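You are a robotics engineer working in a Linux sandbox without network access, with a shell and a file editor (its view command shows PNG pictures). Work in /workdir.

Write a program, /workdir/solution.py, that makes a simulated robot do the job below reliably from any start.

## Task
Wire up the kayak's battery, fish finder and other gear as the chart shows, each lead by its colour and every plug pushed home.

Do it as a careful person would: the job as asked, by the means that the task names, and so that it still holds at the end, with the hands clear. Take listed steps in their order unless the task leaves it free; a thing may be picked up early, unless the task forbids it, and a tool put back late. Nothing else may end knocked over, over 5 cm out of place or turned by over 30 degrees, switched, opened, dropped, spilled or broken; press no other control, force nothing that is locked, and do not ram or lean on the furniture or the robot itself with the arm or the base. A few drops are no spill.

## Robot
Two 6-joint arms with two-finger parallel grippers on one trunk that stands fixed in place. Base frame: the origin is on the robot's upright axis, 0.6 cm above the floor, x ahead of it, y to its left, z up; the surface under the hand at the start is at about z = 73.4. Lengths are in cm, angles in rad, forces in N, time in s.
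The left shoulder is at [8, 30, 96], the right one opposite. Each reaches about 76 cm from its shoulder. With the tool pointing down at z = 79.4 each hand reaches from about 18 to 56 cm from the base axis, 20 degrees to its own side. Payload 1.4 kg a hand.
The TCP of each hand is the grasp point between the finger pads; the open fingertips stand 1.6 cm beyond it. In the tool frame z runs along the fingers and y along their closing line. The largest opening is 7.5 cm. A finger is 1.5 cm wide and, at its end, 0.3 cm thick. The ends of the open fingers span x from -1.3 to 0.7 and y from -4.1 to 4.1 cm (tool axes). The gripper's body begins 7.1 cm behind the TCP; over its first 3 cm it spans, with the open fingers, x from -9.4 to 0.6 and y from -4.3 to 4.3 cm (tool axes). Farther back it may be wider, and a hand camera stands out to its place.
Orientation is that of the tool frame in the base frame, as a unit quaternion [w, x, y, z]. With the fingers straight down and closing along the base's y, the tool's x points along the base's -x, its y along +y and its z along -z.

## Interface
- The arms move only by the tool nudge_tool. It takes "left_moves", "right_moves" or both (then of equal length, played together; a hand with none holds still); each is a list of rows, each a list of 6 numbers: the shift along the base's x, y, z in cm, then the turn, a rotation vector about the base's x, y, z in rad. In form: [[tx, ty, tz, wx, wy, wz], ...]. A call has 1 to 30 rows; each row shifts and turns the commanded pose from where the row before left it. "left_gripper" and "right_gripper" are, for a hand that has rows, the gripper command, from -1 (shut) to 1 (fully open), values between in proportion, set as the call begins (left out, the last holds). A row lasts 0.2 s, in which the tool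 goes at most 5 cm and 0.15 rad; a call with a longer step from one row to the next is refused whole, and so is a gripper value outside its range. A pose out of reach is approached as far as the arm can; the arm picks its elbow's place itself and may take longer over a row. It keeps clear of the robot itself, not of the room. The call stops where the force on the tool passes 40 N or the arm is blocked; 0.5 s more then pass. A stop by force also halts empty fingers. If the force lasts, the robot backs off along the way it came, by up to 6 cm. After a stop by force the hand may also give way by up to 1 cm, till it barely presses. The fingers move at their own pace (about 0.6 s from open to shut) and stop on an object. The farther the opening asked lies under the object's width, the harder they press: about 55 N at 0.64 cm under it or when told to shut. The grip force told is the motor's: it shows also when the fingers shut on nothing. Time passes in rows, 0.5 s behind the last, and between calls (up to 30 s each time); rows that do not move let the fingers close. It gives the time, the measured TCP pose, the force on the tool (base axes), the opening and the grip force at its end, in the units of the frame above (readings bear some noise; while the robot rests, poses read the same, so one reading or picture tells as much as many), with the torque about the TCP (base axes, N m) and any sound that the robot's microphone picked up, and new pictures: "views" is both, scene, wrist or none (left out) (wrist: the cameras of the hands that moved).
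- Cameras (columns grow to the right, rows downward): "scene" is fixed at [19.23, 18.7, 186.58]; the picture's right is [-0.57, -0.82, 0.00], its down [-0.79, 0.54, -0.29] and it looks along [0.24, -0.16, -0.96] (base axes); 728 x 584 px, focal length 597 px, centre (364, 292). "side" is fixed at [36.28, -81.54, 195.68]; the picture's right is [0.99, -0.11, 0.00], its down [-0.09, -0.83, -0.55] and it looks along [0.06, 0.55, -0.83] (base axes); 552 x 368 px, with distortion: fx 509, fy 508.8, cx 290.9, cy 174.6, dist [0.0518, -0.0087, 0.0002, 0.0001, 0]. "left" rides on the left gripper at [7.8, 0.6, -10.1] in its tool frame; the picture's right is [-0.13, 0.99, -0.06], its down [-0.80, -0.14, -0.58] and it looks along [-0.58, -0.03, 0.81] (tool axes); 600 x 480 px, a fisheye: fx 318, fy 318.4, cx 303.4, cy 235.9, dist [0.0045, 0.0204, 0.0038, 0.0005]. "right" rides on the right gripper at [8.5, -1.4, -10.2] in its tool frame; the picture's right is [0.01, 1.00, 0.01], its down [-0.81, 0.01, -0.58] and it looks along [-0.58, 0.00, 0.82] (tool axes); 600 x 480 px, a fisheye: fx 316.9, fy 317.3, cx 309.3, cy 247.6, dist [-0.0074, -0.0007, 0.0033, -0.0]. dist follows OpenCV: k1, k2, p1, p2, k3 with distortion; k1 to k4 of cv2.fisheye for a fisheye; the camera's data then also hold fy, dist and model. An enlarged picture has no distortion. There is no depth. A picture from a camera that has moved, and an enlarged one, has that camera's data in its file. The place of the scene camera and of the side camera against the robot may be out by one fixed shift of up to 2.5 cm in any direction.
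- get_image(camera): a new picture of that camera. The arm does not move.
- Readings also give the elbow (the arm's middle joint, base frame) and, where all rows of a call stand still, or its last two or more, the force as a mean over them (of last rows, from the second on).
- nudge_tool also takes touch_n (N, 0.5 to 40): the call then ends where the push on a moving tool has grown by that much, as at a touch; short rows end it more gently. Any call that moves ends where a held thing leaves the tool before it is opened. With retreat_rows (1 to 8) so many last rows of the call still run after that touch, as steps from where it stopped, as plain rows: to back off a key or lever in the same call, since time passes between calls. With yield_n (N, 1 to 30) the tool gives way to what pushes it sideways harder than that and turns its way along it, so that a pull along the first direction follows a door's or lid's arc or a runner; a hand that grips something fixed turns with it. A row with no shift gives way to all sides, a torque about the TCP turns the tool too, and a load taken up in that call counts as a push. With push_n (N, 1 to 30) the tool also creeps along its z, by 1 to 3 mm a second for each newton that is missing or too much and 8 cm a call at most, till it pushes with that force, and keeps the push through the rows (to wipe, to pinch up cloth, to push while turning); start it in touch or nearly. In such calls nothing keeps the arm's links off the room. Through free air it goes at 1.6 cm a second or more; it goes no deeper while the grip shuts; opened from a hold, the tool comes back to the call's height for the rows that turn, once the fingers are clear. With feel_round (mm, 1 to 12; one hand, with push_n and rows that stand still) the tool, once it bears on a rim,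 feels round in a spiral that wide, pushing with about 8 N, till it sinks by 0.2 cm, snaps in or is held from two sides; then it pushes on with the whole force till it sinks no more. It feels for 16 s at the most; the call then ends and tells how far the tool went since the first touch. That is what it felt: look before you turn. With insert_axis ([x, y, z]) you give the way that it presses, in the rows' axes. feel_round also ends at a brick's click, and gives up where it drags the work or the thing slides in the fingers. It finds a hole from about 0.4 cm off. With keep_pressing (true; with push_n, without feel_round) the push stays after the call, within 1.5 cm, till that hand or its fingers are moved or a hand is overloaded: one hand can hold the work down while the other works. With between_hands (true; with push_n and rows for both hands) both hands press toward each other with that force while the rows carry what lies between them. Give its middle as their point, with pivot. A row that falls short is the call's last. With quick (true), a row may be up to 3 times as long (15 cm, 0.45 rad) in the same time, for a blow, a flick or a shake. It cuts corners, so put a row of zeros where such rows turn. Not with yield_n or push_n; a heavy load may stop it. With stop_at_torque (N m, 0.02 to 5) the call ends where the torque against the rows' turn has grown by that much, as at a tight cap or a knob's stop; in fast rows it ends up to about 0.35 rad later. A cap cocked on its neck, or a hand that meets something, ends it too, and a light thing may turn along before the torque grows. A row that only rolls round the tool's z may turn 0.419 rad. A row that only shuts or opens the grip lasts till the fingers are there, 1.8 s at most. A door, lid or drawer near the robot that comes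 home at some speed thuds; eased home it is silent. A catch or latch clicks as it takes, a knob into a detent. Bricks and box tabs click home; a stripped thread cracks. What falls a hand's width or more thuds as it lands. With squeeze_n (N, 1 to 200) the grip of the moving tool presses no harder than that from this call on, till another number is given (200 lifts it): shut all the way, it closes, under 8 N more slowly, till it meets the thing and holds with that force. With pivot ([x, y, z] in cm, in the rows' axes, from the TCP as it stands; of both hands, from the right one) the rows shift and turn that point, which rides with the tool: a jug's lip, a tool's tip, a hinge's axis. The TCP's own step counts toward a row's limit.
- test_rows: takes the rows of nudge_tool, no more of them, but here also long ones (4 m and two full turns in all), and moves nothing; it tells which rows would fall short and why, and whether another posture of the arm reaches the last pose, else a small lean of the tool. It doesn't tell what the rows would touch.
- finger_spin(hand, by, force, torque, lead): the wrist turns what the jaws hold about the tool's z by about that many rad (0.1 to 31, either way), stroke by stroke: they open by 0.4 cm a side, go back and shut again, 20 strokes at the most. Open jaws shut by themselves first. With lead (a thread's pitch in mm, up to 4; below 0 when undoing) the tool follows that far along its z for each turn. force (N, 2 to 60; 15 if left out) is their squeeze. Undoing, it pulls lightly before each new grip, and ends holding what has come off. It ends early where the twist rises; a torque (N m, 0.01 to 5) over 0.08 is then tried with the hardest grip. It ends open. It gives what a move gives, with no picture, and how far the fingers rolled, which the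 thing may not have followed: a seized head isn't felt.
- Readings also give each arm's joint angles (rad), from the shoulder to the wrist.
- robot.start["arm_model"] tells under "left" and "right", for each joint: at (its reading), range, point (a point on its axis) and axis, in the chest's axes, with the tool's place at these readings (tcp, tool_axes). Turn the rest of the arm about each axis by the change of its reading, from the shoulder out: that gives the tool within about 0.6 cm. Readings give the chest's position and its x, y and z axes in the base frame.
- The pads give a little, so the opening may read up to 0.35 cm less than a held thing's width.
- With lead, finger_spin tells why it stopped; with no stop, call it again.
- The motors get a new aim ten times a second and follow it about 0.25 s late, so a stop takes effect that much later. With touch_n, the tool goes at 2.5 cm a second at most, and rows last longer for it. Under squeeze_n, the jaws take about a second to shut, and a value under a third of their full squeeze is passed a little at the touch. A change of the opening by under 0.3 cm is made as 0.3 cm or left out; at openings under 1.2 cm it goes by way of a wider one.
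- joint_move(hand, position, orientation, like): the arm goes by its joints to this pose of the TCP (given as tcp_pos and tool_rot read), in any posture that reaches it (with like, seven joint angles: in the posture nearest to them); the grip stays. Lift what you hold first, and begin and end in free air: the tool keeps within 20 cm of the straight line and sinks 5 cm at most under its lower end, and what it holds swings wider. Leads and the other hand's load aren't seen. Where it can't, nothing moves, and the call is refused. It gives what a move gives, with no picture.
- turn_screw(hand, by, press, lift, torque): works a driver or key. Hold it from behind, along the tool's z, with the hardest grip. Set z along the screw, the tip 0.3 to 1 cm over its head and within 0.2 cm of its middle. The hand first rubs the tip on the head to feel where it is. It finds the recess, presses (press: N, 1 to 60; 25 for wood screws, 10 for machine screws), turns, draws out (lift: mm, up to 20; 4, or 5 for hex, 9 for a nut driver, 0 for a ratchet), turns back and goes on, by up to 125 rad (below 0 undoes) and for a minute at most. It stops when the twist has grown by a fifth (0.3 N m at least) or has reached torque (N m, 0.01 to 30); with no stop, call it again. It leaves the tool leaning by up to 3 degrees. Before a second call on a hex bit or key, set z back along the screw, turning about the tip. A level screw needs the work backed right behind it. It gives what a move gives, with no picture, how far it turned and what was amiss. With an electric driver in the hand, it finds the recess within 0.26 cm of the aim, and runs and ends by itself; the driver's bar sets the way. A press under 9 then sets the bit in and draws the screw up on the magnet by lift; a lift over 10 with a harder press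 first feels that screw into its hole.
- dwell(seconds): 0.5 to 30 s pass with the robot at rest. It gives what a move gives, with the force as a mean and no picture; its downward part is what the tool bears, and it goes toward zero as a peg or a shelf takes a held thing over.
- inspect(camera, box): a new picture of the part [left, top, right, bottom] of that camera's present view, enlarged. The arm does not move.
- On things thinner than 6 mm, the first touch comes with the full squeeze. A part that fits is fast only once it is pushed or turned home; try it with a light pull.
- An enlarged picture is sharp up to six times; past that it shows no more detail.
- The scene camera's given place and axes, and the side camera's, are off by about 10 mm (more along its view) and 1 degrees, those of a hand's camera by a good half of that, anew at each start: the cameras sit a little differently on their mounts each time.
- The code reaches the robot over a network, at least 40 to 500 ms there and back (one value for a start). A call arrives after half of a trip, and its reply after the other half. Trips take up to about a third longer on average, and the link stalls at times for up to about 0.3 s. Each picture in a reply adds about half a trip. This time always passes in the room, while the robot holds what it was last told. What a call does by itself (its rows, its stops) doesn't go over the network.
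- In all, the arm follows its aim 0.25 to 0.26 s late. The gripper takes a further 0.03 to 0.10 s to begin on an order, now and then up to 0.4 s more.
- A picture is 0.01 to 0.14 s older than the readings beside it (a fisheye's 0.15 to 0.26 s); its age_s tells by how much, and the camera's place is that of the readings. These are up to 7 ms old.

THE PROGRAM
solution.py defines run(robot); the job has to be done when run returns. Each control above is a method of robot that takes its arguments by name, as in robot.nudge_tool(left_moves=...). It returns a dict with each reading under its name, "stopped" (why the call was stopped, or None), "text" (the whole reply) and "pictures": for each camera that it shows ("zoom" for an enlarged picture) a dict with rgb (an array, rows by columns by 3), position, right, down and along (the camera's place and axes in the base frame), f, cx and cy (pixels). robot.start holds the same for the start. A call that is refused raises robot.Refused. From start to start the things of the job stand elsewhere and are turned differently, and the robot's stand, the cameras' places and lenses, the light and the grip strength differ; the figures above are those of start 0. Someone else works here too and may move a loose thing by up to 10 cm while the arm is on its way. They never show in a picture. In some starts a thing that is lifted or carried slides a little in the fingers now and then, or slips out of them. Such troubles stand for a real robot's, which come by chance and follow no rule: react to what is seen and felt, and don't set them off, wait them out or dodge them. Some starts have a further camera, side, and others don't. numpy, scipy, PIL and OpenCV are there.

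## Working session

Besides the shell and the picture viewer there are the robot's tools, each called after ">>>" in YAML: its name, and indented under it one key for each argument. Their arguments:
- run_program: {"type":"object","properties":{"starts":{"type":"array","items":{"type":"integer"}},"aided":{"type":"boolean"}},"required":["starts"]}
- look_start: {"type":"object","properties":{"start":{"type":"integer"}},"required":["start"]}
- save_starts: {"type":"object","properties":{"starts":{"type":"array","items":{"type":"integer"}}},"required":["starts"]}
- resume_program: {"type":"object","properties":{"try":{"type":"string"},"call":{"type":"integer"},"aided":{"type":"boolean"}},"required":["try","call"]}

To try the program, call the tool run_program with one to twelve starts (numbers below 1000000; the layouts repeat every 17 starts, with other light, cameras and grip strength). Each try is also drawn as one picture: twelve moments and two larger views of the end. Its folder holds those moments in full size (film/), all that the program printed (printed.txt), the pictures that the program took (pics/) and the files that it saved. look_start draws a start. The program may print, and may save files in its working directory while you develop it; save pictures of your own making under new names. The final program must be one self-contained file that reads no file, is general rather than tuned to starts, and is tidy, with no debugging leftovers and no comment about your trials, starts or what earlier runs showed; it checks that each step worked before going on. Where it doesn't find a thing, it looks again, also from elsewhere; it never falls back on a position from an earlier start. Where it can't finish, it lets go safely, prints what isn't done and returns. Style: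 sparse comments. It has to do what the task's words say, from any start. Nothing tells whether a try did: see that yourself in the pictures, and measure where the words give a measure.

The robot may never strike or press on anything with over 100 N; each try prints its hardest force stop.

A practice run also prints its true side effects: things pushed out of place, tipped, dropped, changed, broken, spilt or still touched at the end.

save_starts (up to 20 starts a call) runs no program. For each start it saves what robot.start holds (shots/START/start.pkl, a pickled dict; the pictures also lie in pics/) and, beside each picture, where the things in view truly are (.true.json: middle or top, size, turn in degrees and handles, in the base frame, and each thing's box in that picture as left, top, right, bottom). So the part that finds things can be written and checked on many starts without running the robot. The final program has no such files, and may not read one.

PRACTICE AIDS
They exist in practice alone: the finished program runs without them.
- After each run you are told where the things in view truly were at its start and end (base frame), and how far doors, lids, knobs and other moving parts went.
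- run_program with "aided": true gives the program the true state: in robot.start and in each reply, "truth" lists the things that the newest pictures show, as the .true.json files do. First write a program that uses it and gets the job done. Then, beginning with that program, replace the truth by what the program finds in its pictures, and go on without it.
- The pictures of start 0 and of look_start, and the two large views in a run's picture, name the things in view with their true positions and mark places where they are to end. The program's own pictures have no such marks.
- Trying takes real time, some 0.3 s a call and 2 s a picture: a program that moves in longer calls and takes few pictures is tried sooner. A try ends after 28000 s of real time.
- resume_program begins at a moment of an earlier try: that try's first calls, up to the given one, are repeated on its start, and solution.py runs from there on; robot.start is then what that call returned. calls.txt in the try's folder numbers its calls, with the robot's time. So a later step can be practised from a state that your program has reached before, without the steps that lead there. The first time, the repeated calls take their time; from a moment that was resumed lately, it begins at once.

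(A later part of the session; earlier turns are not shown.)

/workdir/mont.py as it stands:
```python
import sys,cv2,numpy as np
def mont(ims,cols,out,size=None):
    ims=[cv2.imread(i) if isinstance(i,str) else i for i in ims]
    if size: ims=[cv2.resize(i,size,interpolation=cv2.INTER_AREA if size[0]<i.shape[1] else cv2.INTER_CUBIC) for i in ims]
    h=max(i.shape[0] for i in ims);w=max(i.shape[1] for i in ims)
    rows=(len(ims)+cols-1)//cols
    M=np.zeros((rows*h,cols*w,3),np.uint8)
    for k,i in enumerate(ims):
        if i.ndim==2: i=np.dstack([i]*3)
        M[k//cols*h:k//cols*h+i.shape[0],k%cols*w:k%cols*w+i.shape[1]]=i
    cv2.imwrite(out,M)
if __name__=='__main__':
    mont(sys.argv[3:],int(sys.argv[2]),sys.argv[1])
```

```bash
cd /workdir && cat src/p5_board.py src/p6_plan.py
```

```text
# ---------------------------------------------------------------- the gear and the room round it

PORT_HEIGHT, PORT_PITCH = 4.0, 4.71

# Each device, left to right, with its ports and its bulk. A box is given from the middle of the ports:
# half its width, its front and back, its bottom and top over the bench.
DEVICES = {
    'transducer': (['SONAR'], [(2.1, 0, 4.5, 0, 6.6), (3.5, 0, 4.5, 0, 0.6), (1.5, 1.3, 13, 0, 10.5)]),
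    'fish finder': (['SONAR', 'POWER'], [(5.8, 0, 6, 0, 6.6), (7.2, 0, 6, 0, 0.6), (6.2, 0.6, 7, 6, 15.5)]),
    'battery': (['FINDER', 'LIGHT', 'PUMP', 'SOLAR'],
                [(10.8, 0, 13, 0, 12), (11.1, -0.35, 13.4, 12, 14), (6, 5, 8, 14, 17.6)]),
    'solar panel': (['SOLAR'],
                    [(2.1, 0, 4.5, 0, 6.6), (3.5, 0, 4.5, 0, 0.6), (4.8, 0, 4, 6.6, 11), (4.8, 2, 10, 11, 19)]),
    'bilge pump': (['PUMP'], [(2.5, 0, 7.5, 0, 11), (3.9, 0, 5, 0, 0.6), (2, 0.6, 4.5, 11, 14.5)]),
    'stern light': (['LIGHT'], [(2.1, 0, 4.5, 0, 6.6), (3.5, 0, 4.5, 0, 0.6), (1.7, 0.5, 4, 6, 28)]),
}


class Port:
    def __init__(self, device, word, centre, inward):
        self.device, self.word, self.centre, self.inward = device, word, centre, inward
        self.colour = None  # of the plug that is home in it

    def __str__(self):
        return f'{self.device} {self.word}'


def inward_of(centres):
    along = np.linalg.svd((centres - centres.mean(0)) * [1, 1, 0])[2][0]
    return np.cross(along * np.sign(along[1]), UP)


def port_row(rings):
    """The ten ports from left to right: the battery's four, evenly spaced, between six on one line."""
    rings = np.reshape(sorted(rings, key=lambda ring: -ring[1]), (-1, 3))
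    if len(rings) >= 10:
        rings = rings[np.abs(rings[:, 2] - np.median(rings[:, 2])) < 1]
    for row in map(np.array, itertools.combinations(rings[:16], 10)):
        fixed, steps = row[[0, 1, 2, 7, 8, 9]], np.diff(row[3:7], axis=0)
        if (np.ptp(fixed @ inward_of(fixed)) < 1.2 and norm(steps - steps.mean(0)).max() < 0.6
                and abs(norm(steps).mean() / PORT_PITCH - 1) < 0.2 and norm(np.diff(row, axis=0)).min() > 3):
            return row
    return None


class Board:
    """The devices on the bench."""

    def __init__(self, row):
        fixed = row[[0, 1, 2, 7, 8, 9]]
        self.middle, self.inward = fixed.mean(0), inward_of(fixed)
        self.scale = norm(row[3] - row[6]) / 3 / PORT_PITCH
        self.level = np.polyfit(row[:, 1], row[:, 2] - PORT_HEIGHT * self.scale, 1)
        names = [(device, word) for device, (words, _) in DEVICES.items() for word in words]
        self.ports = {name: Port(*name, centre, inward_of(row[3:7]) if name[0] == 'battery' else self.inward)
                      for name, centre in zip(names, row)}

    def ports_of(self, device):
        return [port for port in self.ports.values() if port.device == device]

    def height(self, points):
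        return points[..., 2] - np.polyval(self.level, points[..., 1])

    def at_height(self, point, height):
        return point + UP * (height - self.height(point))

    def seated_plug(self, port, colour, gap=0.0):
        return Plug(colour, port.centre - port.inward * (PLUG_FACE * self.scale + gap), port.inward, self.scale)

    def clearance(self, points):
        """Each point's distance from the devices and from the plugs in them."""
        bulks = [(self.ports_of(device), boxes) for device, (_, boxes) in DEVICES.items()]
        bulks += [([port], [(0.75, -4.5, 0, 3.2, 4.8)]) for port in self.ports.values() if port.colour]
        nearest, heights = np.inf, self.height(points)
        for ports, boxes in bulks:
            offsets, inward = points - np.mean([port.centre for port in ports], 0), ports[0].inward
            aside = np.abs(offsets[..., 0] * inward[1] - offsets[..., 1] * inward[0])
            depth = offsets @ inward
            for half, front, back, bottom, top in np.array(boxes) * self.scale:
                beyond = np.array([aside - half, np.maximum(front - depth, depth - back),
                                   np.maximum(bottom - heights, heights - top)])
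                nearest = np.minimum(nearest, np.sqrt(np.sum(beyond.clip(0) ** 2, 0)) + beyond.max(0).clip(None, 0))
        return nearest

    def follow_battery(self, views):
        """Finds the battery's ports anew if it has been moved, and tells whether it has."""
        ports = self.ports_of('battery')
        centres = np.array([port.centre for port in ports])
        middle, cell = centres.mean(0), 0.2
        grid = level_grid(middle, (18, 22), cell)
        marks = np.max([ring_marks(view, grid, ports[0].inward, RING_RADIUS * self.scale) for view in views], 0)
        shifts = level_grid(np.zeros(3), (13, 13), cell)
        turns = [turn(UP * angle) for angle in np.linspace(-0.6, 0.6, 61)]
        scores = np.zeros((len(turns),) + shifts.shape[:2])
        for score, turned in zip(scores, turns):
            for centre in middle + (centres - middle) @ turned.T:
                cells = (centre + shifts - grid[0, 0])[..., 1::-1] / cell
                score += cv2.remap(marks, cells.astype(np.float32), None, cv2.INTER_LINEAR) / 4
        if scores.max() < max(0.3, 1.12 * scores[27:34, norm(shifts) < 0.9].max()):
            return False
        k, i, j = np.unravel_index(scores.argmax(), scores.shape)
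        for port in ports:
            port.centre, port.inward = middle + shifts[i, j] + turns[k] @ (port.centre - middle), turns[k] @ port.inward
        return True


def hand_points(opening):
    """Points on the outside of the fingers and of the gripper's body, in the tool frame."""
    outline = [(0.5, 1.6, 0.3), (-0.5, 1.6, 0.3), (0.6, 0.3, 0.6), (-1.5, 0.3, 0.6), (0.6, -1.5, 1.2), (-3, -1.5, 0.9),
               (0.6, -3.5, 1.9), (-5, -3.4, 1.2), (-7.3, -4.7, 1.5), (-9.2, -5.3, 2), (0.6, -6, 2.7), (-4, -6, 2.7)]
    fingers = [(x, way * (opening / 2 + y), z) for x, z, thick in outline for y in (0, thick) for way in (1, -1)]
    body = itertools.product(np.linspace(-9.4, 0.6, 5), np.linspace(-4.3, 4.3, 5), (-7.1, -9))
    motor = [(-4.4 + 3 * np.cos(t), 3 * np.sin(t), z) for t in np.arange(8) * np.pi / 4 for z in (-12, -15, -18, -21)]
    return np.array([*fingers, *body, *motor])


OPENING = 2.5
HAND = hand_points(OPENING)
FINGERTIPS = HAND[:8]


def arm_clearance(board, arm, joints, held=None):
    """The least room between hand, camera, wrist or held plug and the gear, the bench or the robot's shoulders."""
    pose, _, spins = arm.chain(joints + arm.bend(joints))
    hand, camera = place(pose, HAND), place(pose, arm.camera[:3, 3])
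    wrist = place(pose, [-4.4, 0, -16.6]) + np.outer([0, 4, 7], spins[4])
    plug = held.moved(pose).at(np.array([-1.5, 0, 1.5])) if held else np.zeros((0, 3))
    points = np.r_[hand, [camera], wrist, plug]
    radii = np.repeat([0, 1.3, 3.6, 0.75], [len(hand), 1, len(wrist), len(plug)])
    shoulders = np.max([points[:, 0] - 14, points[:, 2] - 92, 82 - points[:, 2], np.abs(points[:, 1]) - 42], 0)
    return min(np.min(np.minimum(board.clearance(points), shoulders) - radii), board.height(camera) - 1.1)


# ---------------------------------------------------------------- planning

PAD = np.array([0.05, 0, 1.17])  # where a plug lies between the fingertips, in the tool frame
CARRY_HEIGHT = 6.3


class Grasp:
    """A way to take a plug: how far along it, with what lean and roll, and whether from behind."""

    def __init__(self, arm, along, lean, roll=0, reverse=False):
        self.arm, self.along, self.lean, self.roll, self.reverse = arm, along, lean, roll, reverse

    def pose(self, plug):
        yaw = yaw_of(plug.axis) + 180 * self.reverse
        lean = self.lean + min(0, rise_of(plug.axis)) * (self.lean > 40)
        axes = turn(heading(yaw) * np.radians(self.roll)) @ tool_pose(0, yaw, lean)[:3, :3]
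        pose = frame(plug.at(self.along) - axes @ PAD, axes)
        floor = min(plug.centre[2], plug.at(self.along)[2]) - PLUG_RADIUS * plug.scale
        return shifted(pose, UP * (floor + 0.12 - place(pose, FINGERTIPS)[:, 2].min()))

    def held(self, plug):
        return plug.moved(np.linalg.inv(self.pose(plug)))


def pose_holding(held, plug, roll=0):
    """The tool's pose, fingers side by side, that puts a held plug in another's place."""
    def axes(axis, side):
        side = unit(side - axis * (side @ axis))
        return np.c_[axis, side, np.cross(axis, side)]

    side = turn(plug.axis * np.radians(roll)) @ np.cross(UP, plug.axis) * -np.sign(held.axis[0])
    turned = axes(plug.axis, side) @ axes(held.axis, np.array([0, 1.0, 0])).T
    return frame(plug.centre - turned @ held.centre, turned)


class Planner:
    """Chooses poses and paths that the arms can reach without touching anything."""

    def __init__(self, board, arms):
        self.board, self.arms = board, arms

    def cost(self, arm, poses, least=0.25):
        """How cramped a run of poses is for an arm; infinite if it cannot take them."""
        joints, cost = None, 0
        for pose in poses:
            joints = arm.joints_for(pose, joints)
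            room = -1 if joints is None else arm_clearance(self.board, arm, joints)
            if room < least:
                return np.inf
            slack = min(np.min(joints - arm.limits[0]), np.min(arm.limits[1] - joints), joints[2] - 0.45)
            cost = max(cost, 4 * max(0, 1 - room) + 12 * max(0, 0.25 - slack) + abs(joints[5]) + abs(joints[0]))
        return cost

    def taking(self, grasp, plug, clutter=None):
        pose = grasp.pose(plug)
        cost = self.cost(grasp.arm, [shifted(pose, UP * rise) for rise in (0, 2, 4, 5.5)]) + abs(grasp.roll) / 4
        if clutter and cost < np.inf:
            cost += 40 * max(0, 0.25 - clutter.room(place(pose, FINGERTIPS), plug).min())
        return cost

    def plugging(self, arm, held, port):
        """The cost of plugging in a held plug, and the hand's best roll for it."""
        def cost(roll):
            poses = [pose_holding(held, self.board.seated_plug(port, held.colour, gap), roll) for gap in (0, 4)]
            return self.cost(arm, poses, least=-0.25) + abs(roll) / 8

        return min((cost(roll), roll) for roll in (0, -15, 15))

    def direct(self, plug, ports, clutter=None):
        """Ways to take a plug and plug it in with the same grip: (cost, grasp, port), best first."""
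        ways = []
        for arm, lean, roll in itertools.product(self.arms, (42, 46), (0, -12, 12)):
            grasp = Grasp(arm, -0.5, lean, roll)
            cost = self.taking(grasp, plug, clutter)
            if cost < np.inf:
                ways += [(cost + self.plugging(arm, grasp.held(plug), port)[0], grasp, port) for port in ports]
        return sorted((way for way in ways if way[0] < np.inf), key=lambda way: way[0])

    def route(self, arm, goal, held=None):
        """A joint path to a pose: straight if that is clear, else by way of poses farther from the gear."""
        end = arm.joints_for(goal)
        if end is None:
            raise Trouble('a pose is out of reach')
        start = arm.pose
        wanted = min(1.5, *(arm_clearance(self.board, arm, joints, held) - 0.15 for joints in (arm.joints, end)))
        lowest = min(place(pose, HAND)[:, 2].min() for pose in (start, goal)) - 1
        detours = [(0, 0), (0, 3), (0, 7), (2, 11)] if held else [(0, 0), (4, 0), (4, 4), (10, 0), (10, 6), (18, 4)]
        for legs in sorted(itertools.product(detours, repeat=2), key=np.sum):
            stops = [shifted(pose, UP * up - self.board.inward * back)
                     for pose, (up, back) in zip((start, goal), legs) if up or back]
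            path = [arm.joints]
            for stop in stops + [goal]:
                joints = arm.joints_for(stop)
                if joints is None:
                    break
                leg = straight_path(arm, path[-1], stop, 2.5) or joint_path(arm, path[-1], joints)
                if any(arm_clearance(self.board, arm, joints, held) < wanted
                       or place(arm.pose_at(joints), HAND)[:, 2].min() < lowest for joints in leg):
                    break
                path += leg
            else:
                return path[1:]
        raise Trouble('there is no clear way')

    def overhead(self, point, first=None):
        """An arm and a pose from which its camera looks down on a point."""
        for arm in sorted(self.arms, key=lambda arm: (arm is not first, norm(arm.points[0] - point))):
            bearing = yaw_of(point - arm.points[0])
            for lean, height, swing in itertools.product((0, -12, 12), (9, 13, 17), (0, -40, 40, -80, 80)):
                ahead = heading(bearing + swing) * (2 - height * np.tan(np.radians(lean)))
                pose = tool_pose(point + ahead + UP * height, bearing + swing, lean)
                if self.cost(arm, [pose], least=1.5) < np.inf:
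                    return arm, pose
        raise Trouble('a plug cannot be looked at')

    def lookout(self, arm, aside):
        """A pose high over the bench's front, from which the camera sees the leads and the ports."""
        along = np.cross(UP, self.board.inward)
        aim = self.board.middle + along * (aside * arm.side - self.board.middle[1]) / along[1]
        lean = np.degrees(np.arctan2(aim[0] - 14, 35)) - 35
        return tool_pose([28, aside * arm.side, aim[2] + 23], 0, np.clip(lean, 5, 22))
```

```bash
cd /workdir && cat src/p7_job.py src/dev_base.py src/d1.py src/e7.py
```

```text
# ---------------------------------------------------------------- the job

CHART = {
    'red': (('battery', 'FINDER'), ('fish finder', 'POWER')),
    'white': (('battery', 'LIGHT'), ('stern light', 'LIGHT')),
    'blue': (('battery', 'PUMP'), ('bilge pump', 'PUMP')),
    'green': (('battery', 'SOLAR'), ('solar panel', 'SOLAR')),
    'yellow': (('fish finder', 'SONAR'), ('transducer', 'SONAR')),
}

# Poses for the first look round, left hand then right: x, outwards, z, yaw outwards, lean.
SURVEY = [((31, 30, 93, 0, 15),) * 2, ((31, 34, 90, 40, 35),) * 2, ((32, 44, 88, -35, 40),) * 2,
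          ((33, 22, 85, 0, 45),) * 2, ((33, 45, 97, 10, 10), (32, 2, 86, -10, 42)),
          ((35, 40, 99, -50, 50), (33, 5, 97, -35, 20)), ((33, 25, 100, 0, 40),) * 2,
          ((33, 5, 97, -35, 20), (35, 40, 99, -50, 50)), ((32, 2, 86, -10, 42), (33, 45, 97, 10, 10))]


class Job:
    def __init__(self, robot):
        self.rig = Rig(robot)
        self.board = self.planner = None

    # ---- looking

    def views_from(self, paths):
        reply = self.rig.follow({arm: path + path[-1:] * 2 for arm, path in paths.items()}, views='wrist')
        return [View(reply['pictures'][arm.name], arm) for arm in paths]

    def survey(self):
        rig = self.rig
        views = [View(rig.robot.start['pictures'][arm.name], arm) for arm in rig.arms]
        for stop in SURVEY:
            views += self.views_from({
                arm: straight_path(arm, arm.joints, tool_pose([x, y * arm.side, z], yaw * arm.side, lean)) or [arm.joints]
                for arm, (x, y, z, yaw, lean) in zip(rig.arms, stop)})
        calibrate(rig.arms, views)
        row = port_row(find_rings(views))
        if row is None:
            raise Trouble('the ten ports were not found')
        self.board = Board(row)
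        self.planner = Planner(self.board, rig.arms)

    def look_out(self, aside=22):
        for arm in self.rig.arms:
            if arm.pose[1, 3] * arm.side < 12:
                self.travel(arm, self.planner.lookout(arm, aside))
        views = self.views_from({arm: self.planner.route(arm, self.planner.lookout(arm, aside)) for arm in self.rig.arms})
        self.board.follow_battery(views)
        return views

    def loose_plugs(self, views, colour, grid):
        board, found = self.board, []
        free = (board.clearance(grid) > 0.3) & ((grid - board.middle) @ board.inward < 8)
        seated = [board.seated_plug(port, colour) for port in board.ports.values() if port.colour == colour]
        for view in views:
            found += [plug for plug in spot_plugs(view, colour, grid, free, board.scale)
                      if all(norm(np.cross(other.centre - view.origin, unit(plug.centre - view.origin))) > 1.3
                             for other in seated)]
        found.sort(key=lambda plug: -plug.score)
        return [plug for k, plug in enumerate(found) if all(norm(plug.centre - other.centre) > 1.4 for other in found[:k])]

    def bench_grid(self):
        middle = self.board.at_height(self.board.middle * [1, 0, 1] - [10, 0, 0], PLUG_RADIUS * self.board.scale)
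        return level_grid(middle, (26, 68), 0.125)

    def examine(self, plug, first=None):
        """Looks down on a plug from close by. Gives the view, the plug as it shows there and what lies round it."""
        arm, pose = self.planner.overhead(plug.centre, first)
        self.travel(arm, pose)
        view = self.rig.zoom(arm, plug.centre, 6)
        seen = fit_plug(view, plug, UP, [0.5, 0.5, 0.25, 0.15, 0.12], [0.3, 0.15, 0.07])
        if seen.score < 0.55 or body_colour(view, seen) != plug.colour:
            raise Trouble(f'the {plug.colour} plug is not where it was seen')
        return view, seen, Clutter([view], level_grid(seen.centre, (5.5, 5.5), 0.06))

    # ---- moving

    def travel(self, arm, goal, held=None, **options):
        other = self.rig.other(arm)
        if goal[1, 3] * arm.side < 12 and other.pose[1, 3] * other.side < 36 or self.board.height(other.pose[:3, 3]) < 20:
            aside = tool_pose([24, 44 * other.side, self.board.middle[2] + 23], 40 * other.side, 10)
            self.rig.glide(other, self.planner.route(other, aside))
        reply = self.rig.glide(arm, self.planner.route(arm, goal, held), **options)
        if reply['stopped']:
            raise Trouble(f'the {arm.name} arm was stopped: {reply["stopped"]}')

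    def take(self, grasp, view, plug):
        """Picks a plug up. Gives it in the tool frame."""
        rig, arm = self.rig, grasp.arm
        self.travel(arm, shifted(grasp.pose(plug), UP * 5.5), opening=OPENING)
        behind = rig.zoom(arm, plug.centre, 4)
        again = fit_plug(behind, plug, UP, [0.15, 0.25, 0.25, 0.06, 0.1], [0.2, 0.1, 0.05])
        plug = cross_plugs([(view, plug), (behind, again)]) if again.score > 0.4 else None
        if plug is None:
            raise Trouble('a plug has moved')
        pose = grasp.pose(plug)
        for rise in (1.8, 0.8, 0):
            rig.line(arm, shifted(pose, UP * rise), pace=0.8)
        for _ in range(3):
            miss = place(arm.pose, PAD) - place(pose, PAD)
            if abs(miss @ plug.axis) < 0.15 and miss[2] < 0.12:
                break
            rig.line(arm, pose)
        if miss[2] > 0.3:
            raise Trouble('the fingers do not get down beside a plug')
        rig.grip(arm, 0)
        held = plug.moved(np.linalg.inv(arm.pose))
        held = Plug(held.colour, held.centre * [1, 0, 1], held.axis * [1, 0, 1], held.scale)
        self.check_grip(arm)
        rig.line(arm, shifted(pose, UP * 5.5), pace=1.2)
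        self.check_grip(arm)
        return held

    def check_grip(self, arm):
        if not -0.45 < arm.opening - 2 * PLUG_RADIUS * self.board.scale < 0.05:
            raise Trouble('the fingers do not hold one plug')

    def gauge(self, arm, held, port, leeway):
        """Measures the held plug and the port's ring in one picture."""
        self.check_grip(arm)
        guess = held.moved(arm.pose)
        view = self.rig.zoom(arm, (guess.centre + port.centre) / 2, 2 + norm(np.cross(guess.centre - port.centre, port.inward)) / 2)
        ring = sight_ring(view, port.centre, port.inward, RING_RADIUS * self.board.scale, leeway)
        seen = fit_plug(view, guess, np.cross(guess.axis, arm.pose[:3, 1]), [0.15, 0.06, 0.15, 0.03, 0.08], [0.2, 0.1, 0.05])
        return seen.moved(np.linalg.inv(arm.pose_at(view.joints))), ring

    def plug_in(self, arm, held, port):
        rig, board = self.rig, self.board
        roll = self.planner.plugging(arm, held, port)[1]
        right = np.cross(port.inward, UP)

        def before(gap, offset=0):
            pin = (PLUG_TIP - PLUG_FACE) * board.scale
            return shifted(pose_holding(held, board.seated_plug(port, held.colour, pin + gap), roll), offset)

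        peeks = [before(3, right * way + UP * (CARRY_HEIGHT - PORT_HEIGHT)) for way in (3, -3)]
        self.travel(arm, min(peeks, key=lambda pose: self.planner.cost(arm, [pose])), held)
        if board.follow_battery([rig.look(arm)]):
            raise Trouble('the battery has moved')
        ring = self.gauge(arm, held, port, 0.8)[1]
        if not ring or ring[2] < 0.4:
            raise Trouble(f'the port {port} is not seen')
        port.centre = ring[0]
        for offset in [(0, 0), (0, 0), (0, 0.25), (0, -0.25), (0.25, 0), (-0.25, 0)]:
            offset = right * offset[0] + UP * offset[1]
            rig.line(arm, before(2.2), pace=1)
            rig.line(arm, before(1.0), pace=0.6)
            held, ring = self.gauge(arm, held, port, 0.25)
            if ring and norm(ring[0] - port.centre) < 0.3:
                port.centre = ring[0]
            rig.line(arm, before(0.4, offset), pace=0.4)
            if self.push_home(arm, held, port, before(0, offset)):
                port.colour = held.colour
                rig.grip(arm, OPENING)
                rig.line(arm, shifted(arm.pose, UP * 3 - port.inward * 1.2), pace=0.8)
                return
        raise Trouble(f'the {held.colour} plug does not go into {port}')

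    def push_home(self, arm, held, port, touching):
        """Pushes straight along the port, harder and harder, until the plug snaps in."""
        rig, tip = self.rig, held.at(PLUG_TIP)
        rig.line(arm, touching, pace=0.3)
        lag = arm.nearest_joints(arm.command, arm.joints) - arm.joints
        depths, snapped, last = [], False, 0

        def press(forces):
            depth = (place(arm.pose, tip) - place(touching, tip)) @ port.inward
            joints = arm.joints_for(shifted(touching, port.inward * depth), arm.joints, margin=-0.1)
            give = port.inward @ arm.jacobian(joints, place(arm.chain(joints)[0], tip))[:3] / 100 / JOINT_STIFFNESS
            return rig.follow({arm: [joints + lag + give * force for force in forces]})

        for force in (3, 9, 13, 16, 19, 22):
            reply = press([(last + force) / 2] + [force] * 3)
            last = force
            miss = place(arm.pose, tip) - place(touching, tip)
            depths.append(miss @ port.inward)
            snapped = 'snap' in reply['text']
            if (snapped or reply['stopped'] or norm(miss - port.inward * depths[-1]) > 0.45 + 0.02 * force
                    or force == 9 and depths[1] - depths[0] < 0.2):
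                break
        press([last * part * (not reply['stopped']) for part in (0.6, 0.3, 0)])
        rig.follow({arm: [arm.joints + arm.droop]})
        return snapped

    # ---- the whole

    def open_ports(self, colour):
        return [self.board.ports[name] for name in CHART[colour] if not self.board.ports[name].colour]

    def connect(self, colour):
        """Plugs in one end of a lead."""
        ports = self.open_ports(colour)
        plugs = self.loose_plugs(self.look_out(), colour, self.bench_grid())[:len(ports)]
        plugs.sort(key=lambda plug: plug.centre[1])
        ports.sort(key=lambda port: port.centre[1])
        ways = [(cost + 6 * (ports.index(port) != k), grasp, port, plug) for k, plug in enumerate(plugs)
                for cost, grasp, port in self.planner.direct(plug, ports)]
        if not ways:
            raise Trouble(f'no {colour} plug can be taken')
        _, grasp, port, plug = min(ways, key=lambda way: way[0])
        view, plug, clutter = self.examine(plug, grasp.arm)
        ways = self.planner.direct(plug, [port], clutter)
        if not ways:
            raise Trouble(f'the {colour} plug cannot be taken')
        grasp = ways[0][1]
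        self.plug_in(grasp.arm, self.take(grasp, view, plug), port)

    def let_go(self):
        for arm in self.rig.arms:
            if arm.opening < OPENING - 0.4:
                pose = arm.pose
                back = max(0, 8 - self.board.clearance(pose[:3, 3]))
                self.rig.line(arm, shifted(pose, -self.board.inward * back))
                self.rig.line(arm, shifted(arm.pose, UP * (0.4 - self.board.height(place(arm.pose, FINGERTIPS)).min())), pace=1)
                self.rig.grip(arm, OPENING)
            if self.board.height(arm.pose[:3, 3]) < 6:
                self.rig.line(arm, shifted(arm.pose, UP * 5))



import pickle, sys, types, time, os, glob
np.set_printoptions(precision=2,suppress=True,linewidth=200,legacy='1.25')
_m=types.ModuleType('sol');sys.modules['sol']=_m
for _k,_v in list(globals().items()):
    if isinstance(_v,type) and _v.__module__ in ('<run_path>','__main__','builtins') and _k[0]!='_':
        _v.__module__='sol';setattr(_m,_k,_v)
class Spy:
    def __init__(s,robot,start=None):
        s._r=robot; s.start=start or robot.start; s.n=0; s.loud=False
    def __getattr__(s,k):
        f=getattr(s._r,k)
        if k=='Refused' or not callable(f): return f
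        def g(**kw):
            r=f(**kw); s.n+=1
            if s.loud and k not in('inspect','get_image'):
                hs=[h for h in('left','right') if h+'_moves' in kw]
                rest=[l for l in r['text'].split('\n') if not l.startswith(('left_','right_','chest','clock','left joints','right joints'))]
                print('#',s.n,k[:5],{a:(round(b,2) if isinstance(b,float) else b) for a,b in kw.items() if 'moves' not in a and 'axis' not in a},*[(h[0],len(kw[h+'_moves']),r.get(h+'_force'),r.get(h+'_grip_width'),r.get(h+'_grip_force')) for h in hs],' | '.join(rest)[:400])
            return r
        return g
def save_state(rig,name='S.pkl',**more):
    pickle.dump(dict(start=rig.robot.start,arms=rig.arms,**more),open(name,'wb'))
def resume(robot,path):
    D=pickle.load(open('/workdir/runs/'+path,'rb'))
    rig=Rig(Spy(robot,D['start']))
    for a,b in zip(rig.arms,D['arms']):
        a.errors=b.errors;a.droop=getattr(b,'droop',np.zeros(6))
        if a.name+'_tcp_pos' in robot.start: a.read(robot.start)
        else: a.joints=b.joints
        a.command=b.command if norm(step_between(b.command,a.chain(a.joints)[0])[:3])<3 else a.chain(a.joints)[0]
    return rig,D
def png(v,name): cv2.imwrite(name+'.png',v.rgb[...,::-1])
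def draw_plug(v,face,d,k=1.0,im=None,col=(255,0,255)):
    im=v.rgb[...,::-1].copy() if im is None else im
    u=unit(np.cross(d,UP+1e-4));w=np.cross(d,u);a=np.linspace(0,2*np.pi,40)
    for s,r in [(-3.63,.3),(-2.7,.43),(-2.3,.75),(-.1,.75),(.88,.1)]:
        p=v.project(face+k*(s*d+r*(np.cos(a)[:,None]*u+np.sin(a)[:,None]*w)))
        cv2.polylines(im,[np.int32(np.clip(p,-1e4,1e4)*16)],False,col,1,cv2.LINE_AA,4)
    return im
View.__getstate__=lambda s:{k:v for k,v in s.__dict__.items() if k!='blurred'}
def _ss(s,d): s.__dict__.update(d);s.blurred={}
View.__setstate__=_ss
COL=['red','white','blue','green','yellow']
import traceback
LOG=[];FITS=[]
def fmt(x):
    if isinstance(x,Plug): return '%s%s y%.0f r%.0f s%.2f'%(x.colour[0],x.centre,yaw_of(x.axis),rise_of(x.axis),x.score)
    if isinstance(x,Grasp): return 'G(%s %.1f l%d r%d %d)'%(x.arm.name[0],x.along,x.lean,x.roll,x.reverse)
    if isinstance(x,Arm): return x.name[0].upper()
    if isinstance(x,(list,tuple)): return '('+' '.join(fmt(y) for y in x[:5])+')'
    if isinstance(x,np.ndarray): return str(x[:3,3]) if x.shape==(4,4) else str(x) if x.size<7 else ''
    if isinstance(x,float): return '%.2f'%x
    if isinstance(x,(View,Clutter,Job,Board,Planner,Rig)): return ''
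    return str(x)
SPY=[None]
def trace(cls,name):
    f=getattr(cls,name)
    def g(*a,**k):
        n=SPY[0].n
        try: r=f(*a,**k)
        except Trouble as e:
            print('[%d]'%n,name,*[fmt(x) for x in a],'!!',e);raise
        print('[%d]'%n,name,*[fmt(x) for x in a],'->',fmt(r));return r
    setattr(cls,name,g)
def hook(job):
    SPY[0]=job.rig.robot
    for n in ('loose_plugs','examine','take','gauge','push_home','relay','lay_down','tug'):
        if hasattr(Job,n): trace(Job,n)
    fb=Board.follow_battery
    def g(s,v):
        r=fb(s,v)
        if r: print('BATTERY MOVED',[p.centre for p in s.ports_of('battery')])
        return r
    Board.follow_battery=g
    fp=fit_plug
    def fit(view,plug,up,spread,reaches):
        r=fp(view,plug,up,spread,reaches)
        if len(reaches)>1: FITS.append((SPY[0].n,view,plug,up,spread,reaches,r))
        return r
    globals()['fit_plug']=fit
    fo=Rig.follow;ph=Job.push_home;cur=[]
    def push(s,arm,held,port,T):
        cur[:]=[arm,held.at(PLUG_TIP),port,T];e=place(arm.pose,cur[1])-place(T,cur[1]);print('   push',np.array([e@port.inward,e@np.cross(UP,port.inward),e[2]]),end=' ')
        try: return ph(s,arm,held,port,T)
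        finally: cur.clear()
    def follow(s,paths,*a,**k):
        r=fo(s,paths,*a,**k)
        x=[l for l in r['text'].split('\n') if not l.startswith(('left_','right_','left j','right j','chest','clock','stops so')) and l.strip() and 'age_s' not in l]
        if cur:
            arm,tip,port,T=cur;e=place(arm.pose,tip)-place(T,tip)
            print('%.0fN:%.2f,%.2f,%.2f'%(-arm.force@port.inward,e@port.inward,e@np.cross(UP,port.inward),e[2]),*x,end=' ')
        elif x: print('  #',SPY[0].n,' | '.join(x)[:300],[(a.force,a.opening) for a in paths])
        elif any(norm(a.force)>7 for a in paths): print('  #',SPY[0].n,'force',[a.force for a in paths])
        return r
    Rig.follow=follow;Job.push_home=push
    lo=Job.look_out
    def look(s,*a,**k):
        pickle.dump(dict(start=s.rig.robot.start,arms=s.rig.arms,job={k:v for k,v in s.__dict__.items() if k!='rig'}),open('S%d.pkl'%SPY[0].n,'wb'))
        r=lo(s,*a,**k);LOG.append((SPY[0].n,r));return r
    Job.look_out=look
def run(robot):
    if RESUME:
        rig,D=resume(robot,RESUME);rig.robot.n=int(RESUME.split('/S')[1][:-4])
        job=Job.__new__(Job);job.__dict__.update(D['job']);job.rig=rig;job.planner.arms=rig.arms
    else: job=Job(Spy(robot))
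    hook(job)
    try: main(job)
    except Exception: traceback.print_exc(file=sys.stdout)
    pickle.dump(dict(looks=LOG,fits=FITS,board=job.board,arms=job.rig.arms),open('L.pkl','wb'))
    print('DONE',sum(bool(p.colour) for p in job.board.ports.values()),'cpu',time.process_time())
    print(' '*3000)
def main(job):
    if not RESUME: job.survey();print('scale',job.board.scale)
    for colour in list(CHART)*2:
        for _ in job.open_ports(colour):
            try: job.connect(colour)
            except Trouble as e:
                print('TROUBLE',e);job.let_go()
    job.look_out()
RESUME=None
def run(robot):
    rig,D=resume(robot,'016_start47/S50.pkl');L,R=rig.arms
    print(L.pose,place(L.pose,L.camera[:3,3]),L.camera[:3,3],R.camera[:3,3])
    b=D['job']['board'];print(arm_clearance(b,L,L.joints),b.height(place(L.pose,L.camera[:3,3])))
    rig.line(R,tool_pose([30,-20,90],40,40));rig.line(R,tool_pose([30,-2,79],55,45),opening=7.5)
    png(rig.zoom(R,place(L.pose,[4,0,-8]),12),'z0');png(rig.zoom(None,place(L.pose,[0,0,-8]),18),'z1');png(rig.look(R),'z2')
    print(' '*3000)
```

>>> resume_program:
  try: "016_start47"
  call: 62
  aided: true

```text
start 47: the program ran to its end; ended at 149 s after 5 calls; force stops 0; side effects: yellow lead a is still touched; picture: runs/017_start47/film.png
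truly, at the start (base frame, cm): white lead middle [30.2, -6.7, 74.3]; white plug middle [31.2, 22.0, 74.7], turned -167.0 degrees; white plug middle [24.0, -35.8, 74.7], turned -143.0 degrees; blue lead middle [38.2, -29.1, 74.5]; blue plug middle [33.6, -9.2, 74.7], turned 31.0 degrees; blue plug middle [38.4, -49.5, 74.7], turned -176.0 degrees; yellow lead middle [40.8, 10.4, 74.3]; yellow plug middle [40.8, 27.0, 74.7], turned -38.0 degrees; yellow plug middle [40.9, -6.2, 74.7], turned -148.0 degrees; green lead middle [40.8, -22.5, 74.4]; green plug middle [38.7, -6.8, 74.7], turned -50.0 degrees; green plug middle [38.1, -37.7, 74.8], turned -113.0 degrees; red lead middle [46.4, 18.5, 74.4]; red plug middle [49.5, 34.4, 74.7], turned -117.0 degrees; red plug middle [43.4, 2.3, 74.7], turned -79.0 degrees; kayak battery middle [56.1, -4.2, 82.8], turned -84.0 degrees
truly, at the end (base frame, cm): white lead middle [30.2, -6.7, 74.3]; white plug middle [31.2, 22.0, 74.7], turned -166.0 degrees; white plug middle [24.0, -35.8, 74.7], turned -142.0 degrees; blue lead middle [38.2, -29.1, 74.5]; blue plug middle [33.6, -9.2, 74.7], turned 31.0 degrees; blue plug middle [38.4, -49.5, 74.7], turned -176.0 degrees; yellow lead middle [40.8, 10.5, 74.3]; yellow plug middle [40.8, 27.1, 74.7], turned 30.0 degrees; yellow plug middle [40.9, -6.1, 74.7], turned 128.0 degrees; green lead middle [40.8, -22.5, 74.4]; green plug middle [38.7, -6.8, 74.7], turned -50.0 degrees; green plug middle [38.1, -37.7, 74.8], turned -113.0 degrees; red lead middle [39.5, 11.4, 75.7]; red plug middle [42.3, 26.1, 74.9], turned -36.0 degrees; red plug middle [47.4, 2.1, 78.4], turned 96.0 degrees; kayak battery middle [56.1, -4.2, 82.8], turned -84.0 degrees
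```

```bash
cd /workdir && head -c 1500 runs/017_start47/printed.txt; ls runs/017_start47; python3 mont.py tmp/a.jpg 3 runs/017_start47/z0.png runs/017_start47/z1.png runs/017_start47/z2.png; cat runs/016_start47/printed.txt | head -c 9000
```

```text
[[-0.14 -0.98  0.14 40.73]
 [-0.7   0.2   0.68 25.77]
 [-0.7   0.   -0.72 76.37]
 [ 0.    0.    0.    1.  ]] [36.8  13.79 78.27] [  7.67   1.52 -10.06] [ 7.21 -0.17 -9.84]
1.2661885778043716 4.372010450932933
                                                                                                                                                                                                                                                                                                                                                                                                                                                                                                                                                                                                                                                                                                                                                                                                                                                                                                                                                                                                                                                                                                                                                                                                                                                                                                                                           calls.txt
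film
film.png
pics
printed.txt
solution.py
z0.png
z1.png
z2.png
scale 1.0122338990801376
[11] loose_plugs  ( ) red  -> (r[47.67 35.02 74.65] y94 r0 s0.74 r[42.3   3.   74.64] y-92 r-2 s0.70)
[11] examine  r[42.3   3.   74.64] y-92 r-2 s0.70 L -> ( r[42.51  2.84 74.37] y-95 r4 s0.86 )
[14] take  G(l -0.5 l46 r12 0)  r[42.51  2.84 74.37] y-95 r4 s0.86 -> r[ 0.04 -0.    1.75] y-180 r46 s0.00
[26] gauge  L r[ 0.04 -0.    1.75] y-180 r46 s0.00 battery FINDER 0.80 -> (r[0.02 0.03 1.71] y-180 r45 s0.69 ([47.68  2.88 78.05] 0.90 0.88))
[29] gauge  L r[ 0.04 -0.    1.75] y-180 r46 s0.00 battery FINDER 0.25 -> (r[0.05 0.01 1.68] y-180 r46 s0.74 ([47.66  3.11 78.1 ] 0.89 0.35))
   push [-0.35 -0.01 -0.05] 0N:0.14,-0.04,0.10 3N:0.49,-0.05,0.26 10N:0.68,0.14,0.33 0N:0.48,0.13,-0.04 -0N:0.47,0.09,0.00 [31] push_home  L r[0.05 0.01 1.68] y-180 r46 s0.74 battery FINDER [44.25  2.71 79.3 ] -> False
[38] gauge  L r[0.05 0.01 1.68] y-180 r46 s0.74 battery FINDER 0.25 -> (r[0.13 0.06 1.52] y180 r45 s0.73 ([47.66  3.09 78.07] 0.89 0.40))
   push [-0.48  0.13  0.08] 1N:0.02,0.03,-0.14 2N:0.40,0.03,0.09 9N:0.82,0.21,0.17 13N:1.04,0.31,0.22 17N:1.24,0.41,0.26 18N:1.74,0.47,0.32 heard: snap 2N:1.21,0.07,-0.04 1N:1.18,0.02,-0.01 [40] push_home  L r[0.13 0.06 1.52] y180 r45 s0.73 battery FINDER [44.43  2.67 79.23] -> True
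[52] loose_plugs  ( ) red  -> (r[40.86 26.72 74.65] y75 r1 s0.78 r[39.89 23.18 74.66] y-102 r-0 s0.48)
[52] examine  r[40.86 26.72 74.65] y75 r1 s0.78 L -> ( r[40.97 26.88 74.59] y80 r1 s0.85 )
  # 59 force [array([-2.6, -1.3,  9.8])]
  # 60 force [array([-3.6, -3.2, 14.8])]
  # 61 force [array([-2.8, -3.4, 15.9])]
  # 62 force [array([-2.3, -4.8, 19. ])]
[54] take  G(l -0.5 l46 r0 0)  r[40.97 26.88 74.59] y80 r1 s0.85 !! the fingers do not get down beside a plug
TROUBLE the fingers do not get down beside a plug
[64] loose_plugs  ( ) white  -> (w[29.95 22.44 74.65] y111 r0 s0.80 w[ 53.64 -16.35  74.65] y-48 r0 s0.57 w[58.95 37.98 74.68] y-166 r4 s0.56)
[64] examine  w[29.95 22.44 74.65] y111 r0 s0.80 R -> ( w[30.08 22.55 74.55] y112 r2 s0.89 )
[66] take  G(r -0.5 l46 r0 0)  w[30.08 22.55 74.55] y112 r2 s0.89 -> w[-0.2  -0.    1.45] y-180 r45 s0.00
[76] gauge  R w[-0.2  -0.    1.45] y-180 r45 s0.00 battery LIGHT 0.80 -> (w[-0.15  0.16  1.47] y-179 r44 s0.73 ([48.24 -2.07 78.  ] 0.89 1.00))
[79] gauge  R w[-0.2  -0.    1.45] y-180 r45 s0.00 battery LIGHT 0.25 -> (w[-0.07  0.06  1.01] y-174 r35 s0.67 ([48.24 -2.04 77.99] 0.89 0.28))
  # 81 force [array([-8.8, -3.2,  5.8])]
   push [-1.37 -0.06  0.24] 21N:-1.54,-0.27,0.20 24N:-1.02,-0.08,0.26 32N:-0.56,-0.23,0.41 31N:1.05,0.41,1.25 5N:-0.87,0.48,0.30 stopped in row 2 (right hand): the force on the tool passed its limit at 40 N (the readings are from after the stop); the commanded pose is now the measured one 22N:-0.83,0.45,0.17 [81] push_home  R w[-0.07  0.06  1.01] y-174 r35 s0.67 battery LIGHT [45.39 -2.48 78.77] -> False
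  # 88 force [array([-8.7,  1.7,  4.7])]
  # 89 force [array([-6.9,  1.5,  3.1])]
[89] gauge  R w[-0.07  0.06  1.01] y-174 r35 s0.67 battery LIGHT 0.25 -> (w[0.04 0.16 1.22] y-179 r45 s0.69 ([48.2  -1.72 78.16] 0.89 0.26))
   push [ 0.5  -0.42 -0.55] 2N:0.46,-0.53,-0.32 4N:0.58,-0.60,-0.13 3N:0.52,-0.54,-0.12 3N:0.53,-0.57,-0.13 [91] push_home  R w[0.04 0.16 1.22] y-179 r45 s0.69 battery LIGHT [45.19 -2.55 78.88] -> False
[97] gauge  R w[0.04 0.16 1.22] y-179 r45 s0.69 battery LIGHT 0.25 -> (w[-0.01  0.16  1.09] y-179 r42 s0.69 None)
   push [0.45 0.88 0.99] 3N:0.51,0.87,0.70 9N:0.63,0.74,0.69 4N:0.63,0.56,0.19 4N:0.67,0.61,0.23 [99] push_home  R w[-0.01  0.16  1.09] y-179 r42 s0.69 battery LIGHT [45.3  -2.54 79.04] -> False
[105] gauge  R w[-0.01  0.16  1.09] y-179 r42 s0.69 battery LIGHT 0.25 -> (w[0.11 0.14 1.13] y179 r48 s0.70 None)
   push [0.32 0.91 0.87] 7N:0.44,0.69,0.84 12N:0.56,0.62,0.61 5N:0.77,0.62,0.19 7N:0.74,0.65,0.20 [107] push_home  R w[0.11 0.14 1.13] y179 r48 s0.70 battery LIGHT [45.24 -2.52 78.57] -> False
[113] gauge  R w[0.11 0.14 1.13] y179 r48 s0.70 battery LIGHT 0.25 -> (w[0.08 0.18 0.81] y179 r40 s0.67 None)
   push [0.3  1.4  1.62] 4N:0.50,0.84,0.59 13N:0.65,0.74,0.60 9N:0.58,0.77,0.56 8N:0.61,0.85,0.65 [115] push_home  R w[0.08 0.18 0.81] y179 r40 s0.67 battery LIGHT [45.58 -2.77 78.66] -> False
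[121] gauge  R w[0.08 0.18 0.81] y179 r40 s0.67 battery LIGHT 0.25 -> (w[0.14 0.21 0.93] y177 r46 s0.66 ([48.2  -1.7  78.03] 0.89 0.22))
   push [0.21 0.62 0.51] 4N:0.43,0.55,0.42 5N:0.67,0.45,0.47 4N:0.62,0.49,0.42 4N:0.60,0.56,0.48 [123] push_home  R w[0.14 0.21 0.93] y177 r46 s0.66 battery LIGHT [45.42 -2.3  78.74] -> False
TROUBLE the white plug does not go into battery LIGHT
[133] loose_plugs  ( ) white  -> (w[40.77  5.59 74.64] y-77 r-0 s0.71 w[59.02 37.54 74.7 ] y-167 r5 s0.53 w[41.86 -2.9  74.65] y-43 r-2 s0.52 w[45.16 -5.56 74.62] y144 r-2 s0.52 w[37.68 -4.18 74.64] y-173 r1 s0.50)
[133] examine  w[40.77  5.59 74.64] y-77 r-0 s0.71 L !! the white plug is not where it was seen
TROUBLE the white plug is not where it was seen
BATTERY MOVED [array([48.9 ,  3.93, 78.07]), array([49.17, -1.23, 77.99]), array([49.38, -5.83, 77.94]), array([ 49.66, -10.59,  77.89])]
[138] loose_plugs  ( ) blue  -> (b[ 37.67 -48.8   74.64] y-94 r0 s0.71 b[32.57 -8.91 74.66] y110 r-0 s0.67)
[138] examine  b[ 37.67 -48.8   74.64] y-94 r0 s0.71 R -> ( b[ 37.93 -49.11  74.52] y-96 r3 s0.87 )
  # 141 the right forearm leant on something, up to 36 N | hardest press of base, trunk or arm so far: 36 N | stopped in row 15 (right hand): the arm was blocked (forearm on something outside); the commanded pose is now the measured one [(array([-0.7, -1.3,  0.6]), 2.5)]
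[140] take  G(r -0.5 l46 r0 0)  b[ 37.93 -49.11  74.52] y-96 r3 s0.87 !! the right arm was stopped: stopped in row 15 (right hand): the arm was blocked (forearm on something outside); the commanded pose is now the measured one
TROUBLE the right arm was stopped: stopped in row 15 (right hand): the arm was blocked (forearm on something outside); the commanded pose is now the measured one
  # 142 hardest press of base, trunk or arm so far: 36 N [(array([0.7, 0.4, 0.6]), 2.53), (array([-0.9,  0.2, -1.3]), 2.5)]
[142] loose_plugs  ( ) blue  -> (b[32.6  -8.81 74.65] y109 r1 s0.71 b[ 37.68 -48.64  74.66] y-93 r-0 s0.70)
  # 143 hardest press of base, trunk or arm so far: 36 N [(array([-0.7, -0.8,  0.1]), 2.5)]
[142] examine  b[ 37.68 -48.64  74.66] y-93 r-0 s0.70 R -> ( b[ 37.9  -49.06  74.46] y-96 r0 s0.88 )
  # 145 the right forearm leant on something, up to 24 N | hardest press of base, trunk or arm so far: 36 N [(array([-4. , -3.9,  1.6]), 2.5)]
[144] take  G(r -0.5 l46 r0 0)  b[ 37.9  -49.06  74.46] y-96 r0 s0.88 !! a plug has moved
TROUBLE a plug has moved
  # 147 the right forearm leant on something, up to 24 N | hardest press of base, trunk or arm so far: 36 N | stopped in row 3 (right hand): the arm was blocked; the commanded pose is now the measured one [(array([ 0.6, -0.8, -0.5]), 2.53), (array([-0.8,  0.8,  0.1]), 2.5)]
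[147] loose_plugs  ( ) green  -> (g[37.87 -6.19 74.65] y88 r-1 s0.63)
  # 148 hardest press of base, trunk or arm so far: 36 N [(array([-0.5, -1. ,  0.1]), 2.53)]
  # 149 the right forearm leant on something, up to 21 N | hardest press of base, trunk or arm so far: 36 N | stopped in row 5 (right hand): the arm was blocked; the commanded pose is now the measured one [(array([-1.2,  0.4, -0.6]), 2.5)]
[147] examine  g[37.87 -6.19 74.65] y88 r-1 s0.63 R !! the right arm was stopped: stopped in row 5 (right hand): the arm was blocked; the commanded pose is now the measured one
TROUBLE the right arm was stopped: stopped in row 5 (right hand): the arm was blocked; the commanded pose is now the measured one
  # 150 hardest press of base, trunk or arm so far: 36 N [(array([-0.9,  0.4, -1.5]), 2.53), (array([-1.4, -0.8, -0.6]), 2.5)]
[150] loose_plugs  ( ) green  -> (g[ 37.4  -36.84  74.64] y-127 r-1 s0.71 g[37.79 -6.08 74.67] y-112 r0 s0.65 g[ 38.34 -33.43  74.64] y94 r2 s0.52)
  # 151 hardest press of base, trunk or arm so far: 36 N [(array([-0.4,  0.2, -0.8]), 2.5)]
  # 152 hardest press of base, trunk or arm so far: 36 N [(array([-2. ,  2.2, -0.3]), 2.53)]
[150] examine  g[37.79 -6.08 74.67] y-112 r0 s0.65 L !! the green plug is not where it was seen
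TROUBLE the green plug is not where it was seen
  # 154 hardest press of base, trunk or arm so far: 36 N [(array([ 0.9, -0.8,  2. ]), 2.53)]
  # 155 hardest press of base, trunk or arm so far: 36 N [(array([0.9, 0.2, 0.7]), 2.53), (array([-0.5, -0.5, -1.4]), 2.5)]
[155] loose_plugs  ( ) yellow  -> (y[39.17 27.53 74.65] y97 r1 s0.78 y[40.2  -5.44 74.63] y-83 r-3 s0.74 y[39.11 23.84 74.65] y-98 r0 s0.54)
  # 156 hardest press of base, trunk or arm so far: 36 N [(array([-0.4,  2.1, -0.8]), 2.5)]
  # 157 hardest press of base, trunk or arm so far: 36 N [(array([-1.6,  2.9, -0.7]), 2.53)]
[155] examine  y[40.2  -5.44 74.63] y-83 r-3 s0.74 L -> ( y[40.53 -5.6  74.5 ] y-89 r1 s0.87 )
  # 159 hardest press of base, trunk or arm so far: 36 N [(array([ 0.3, -0.9,  0.1]), 2.53)]
  # 161 hardest press of base, trunk or arm so far: 3
```

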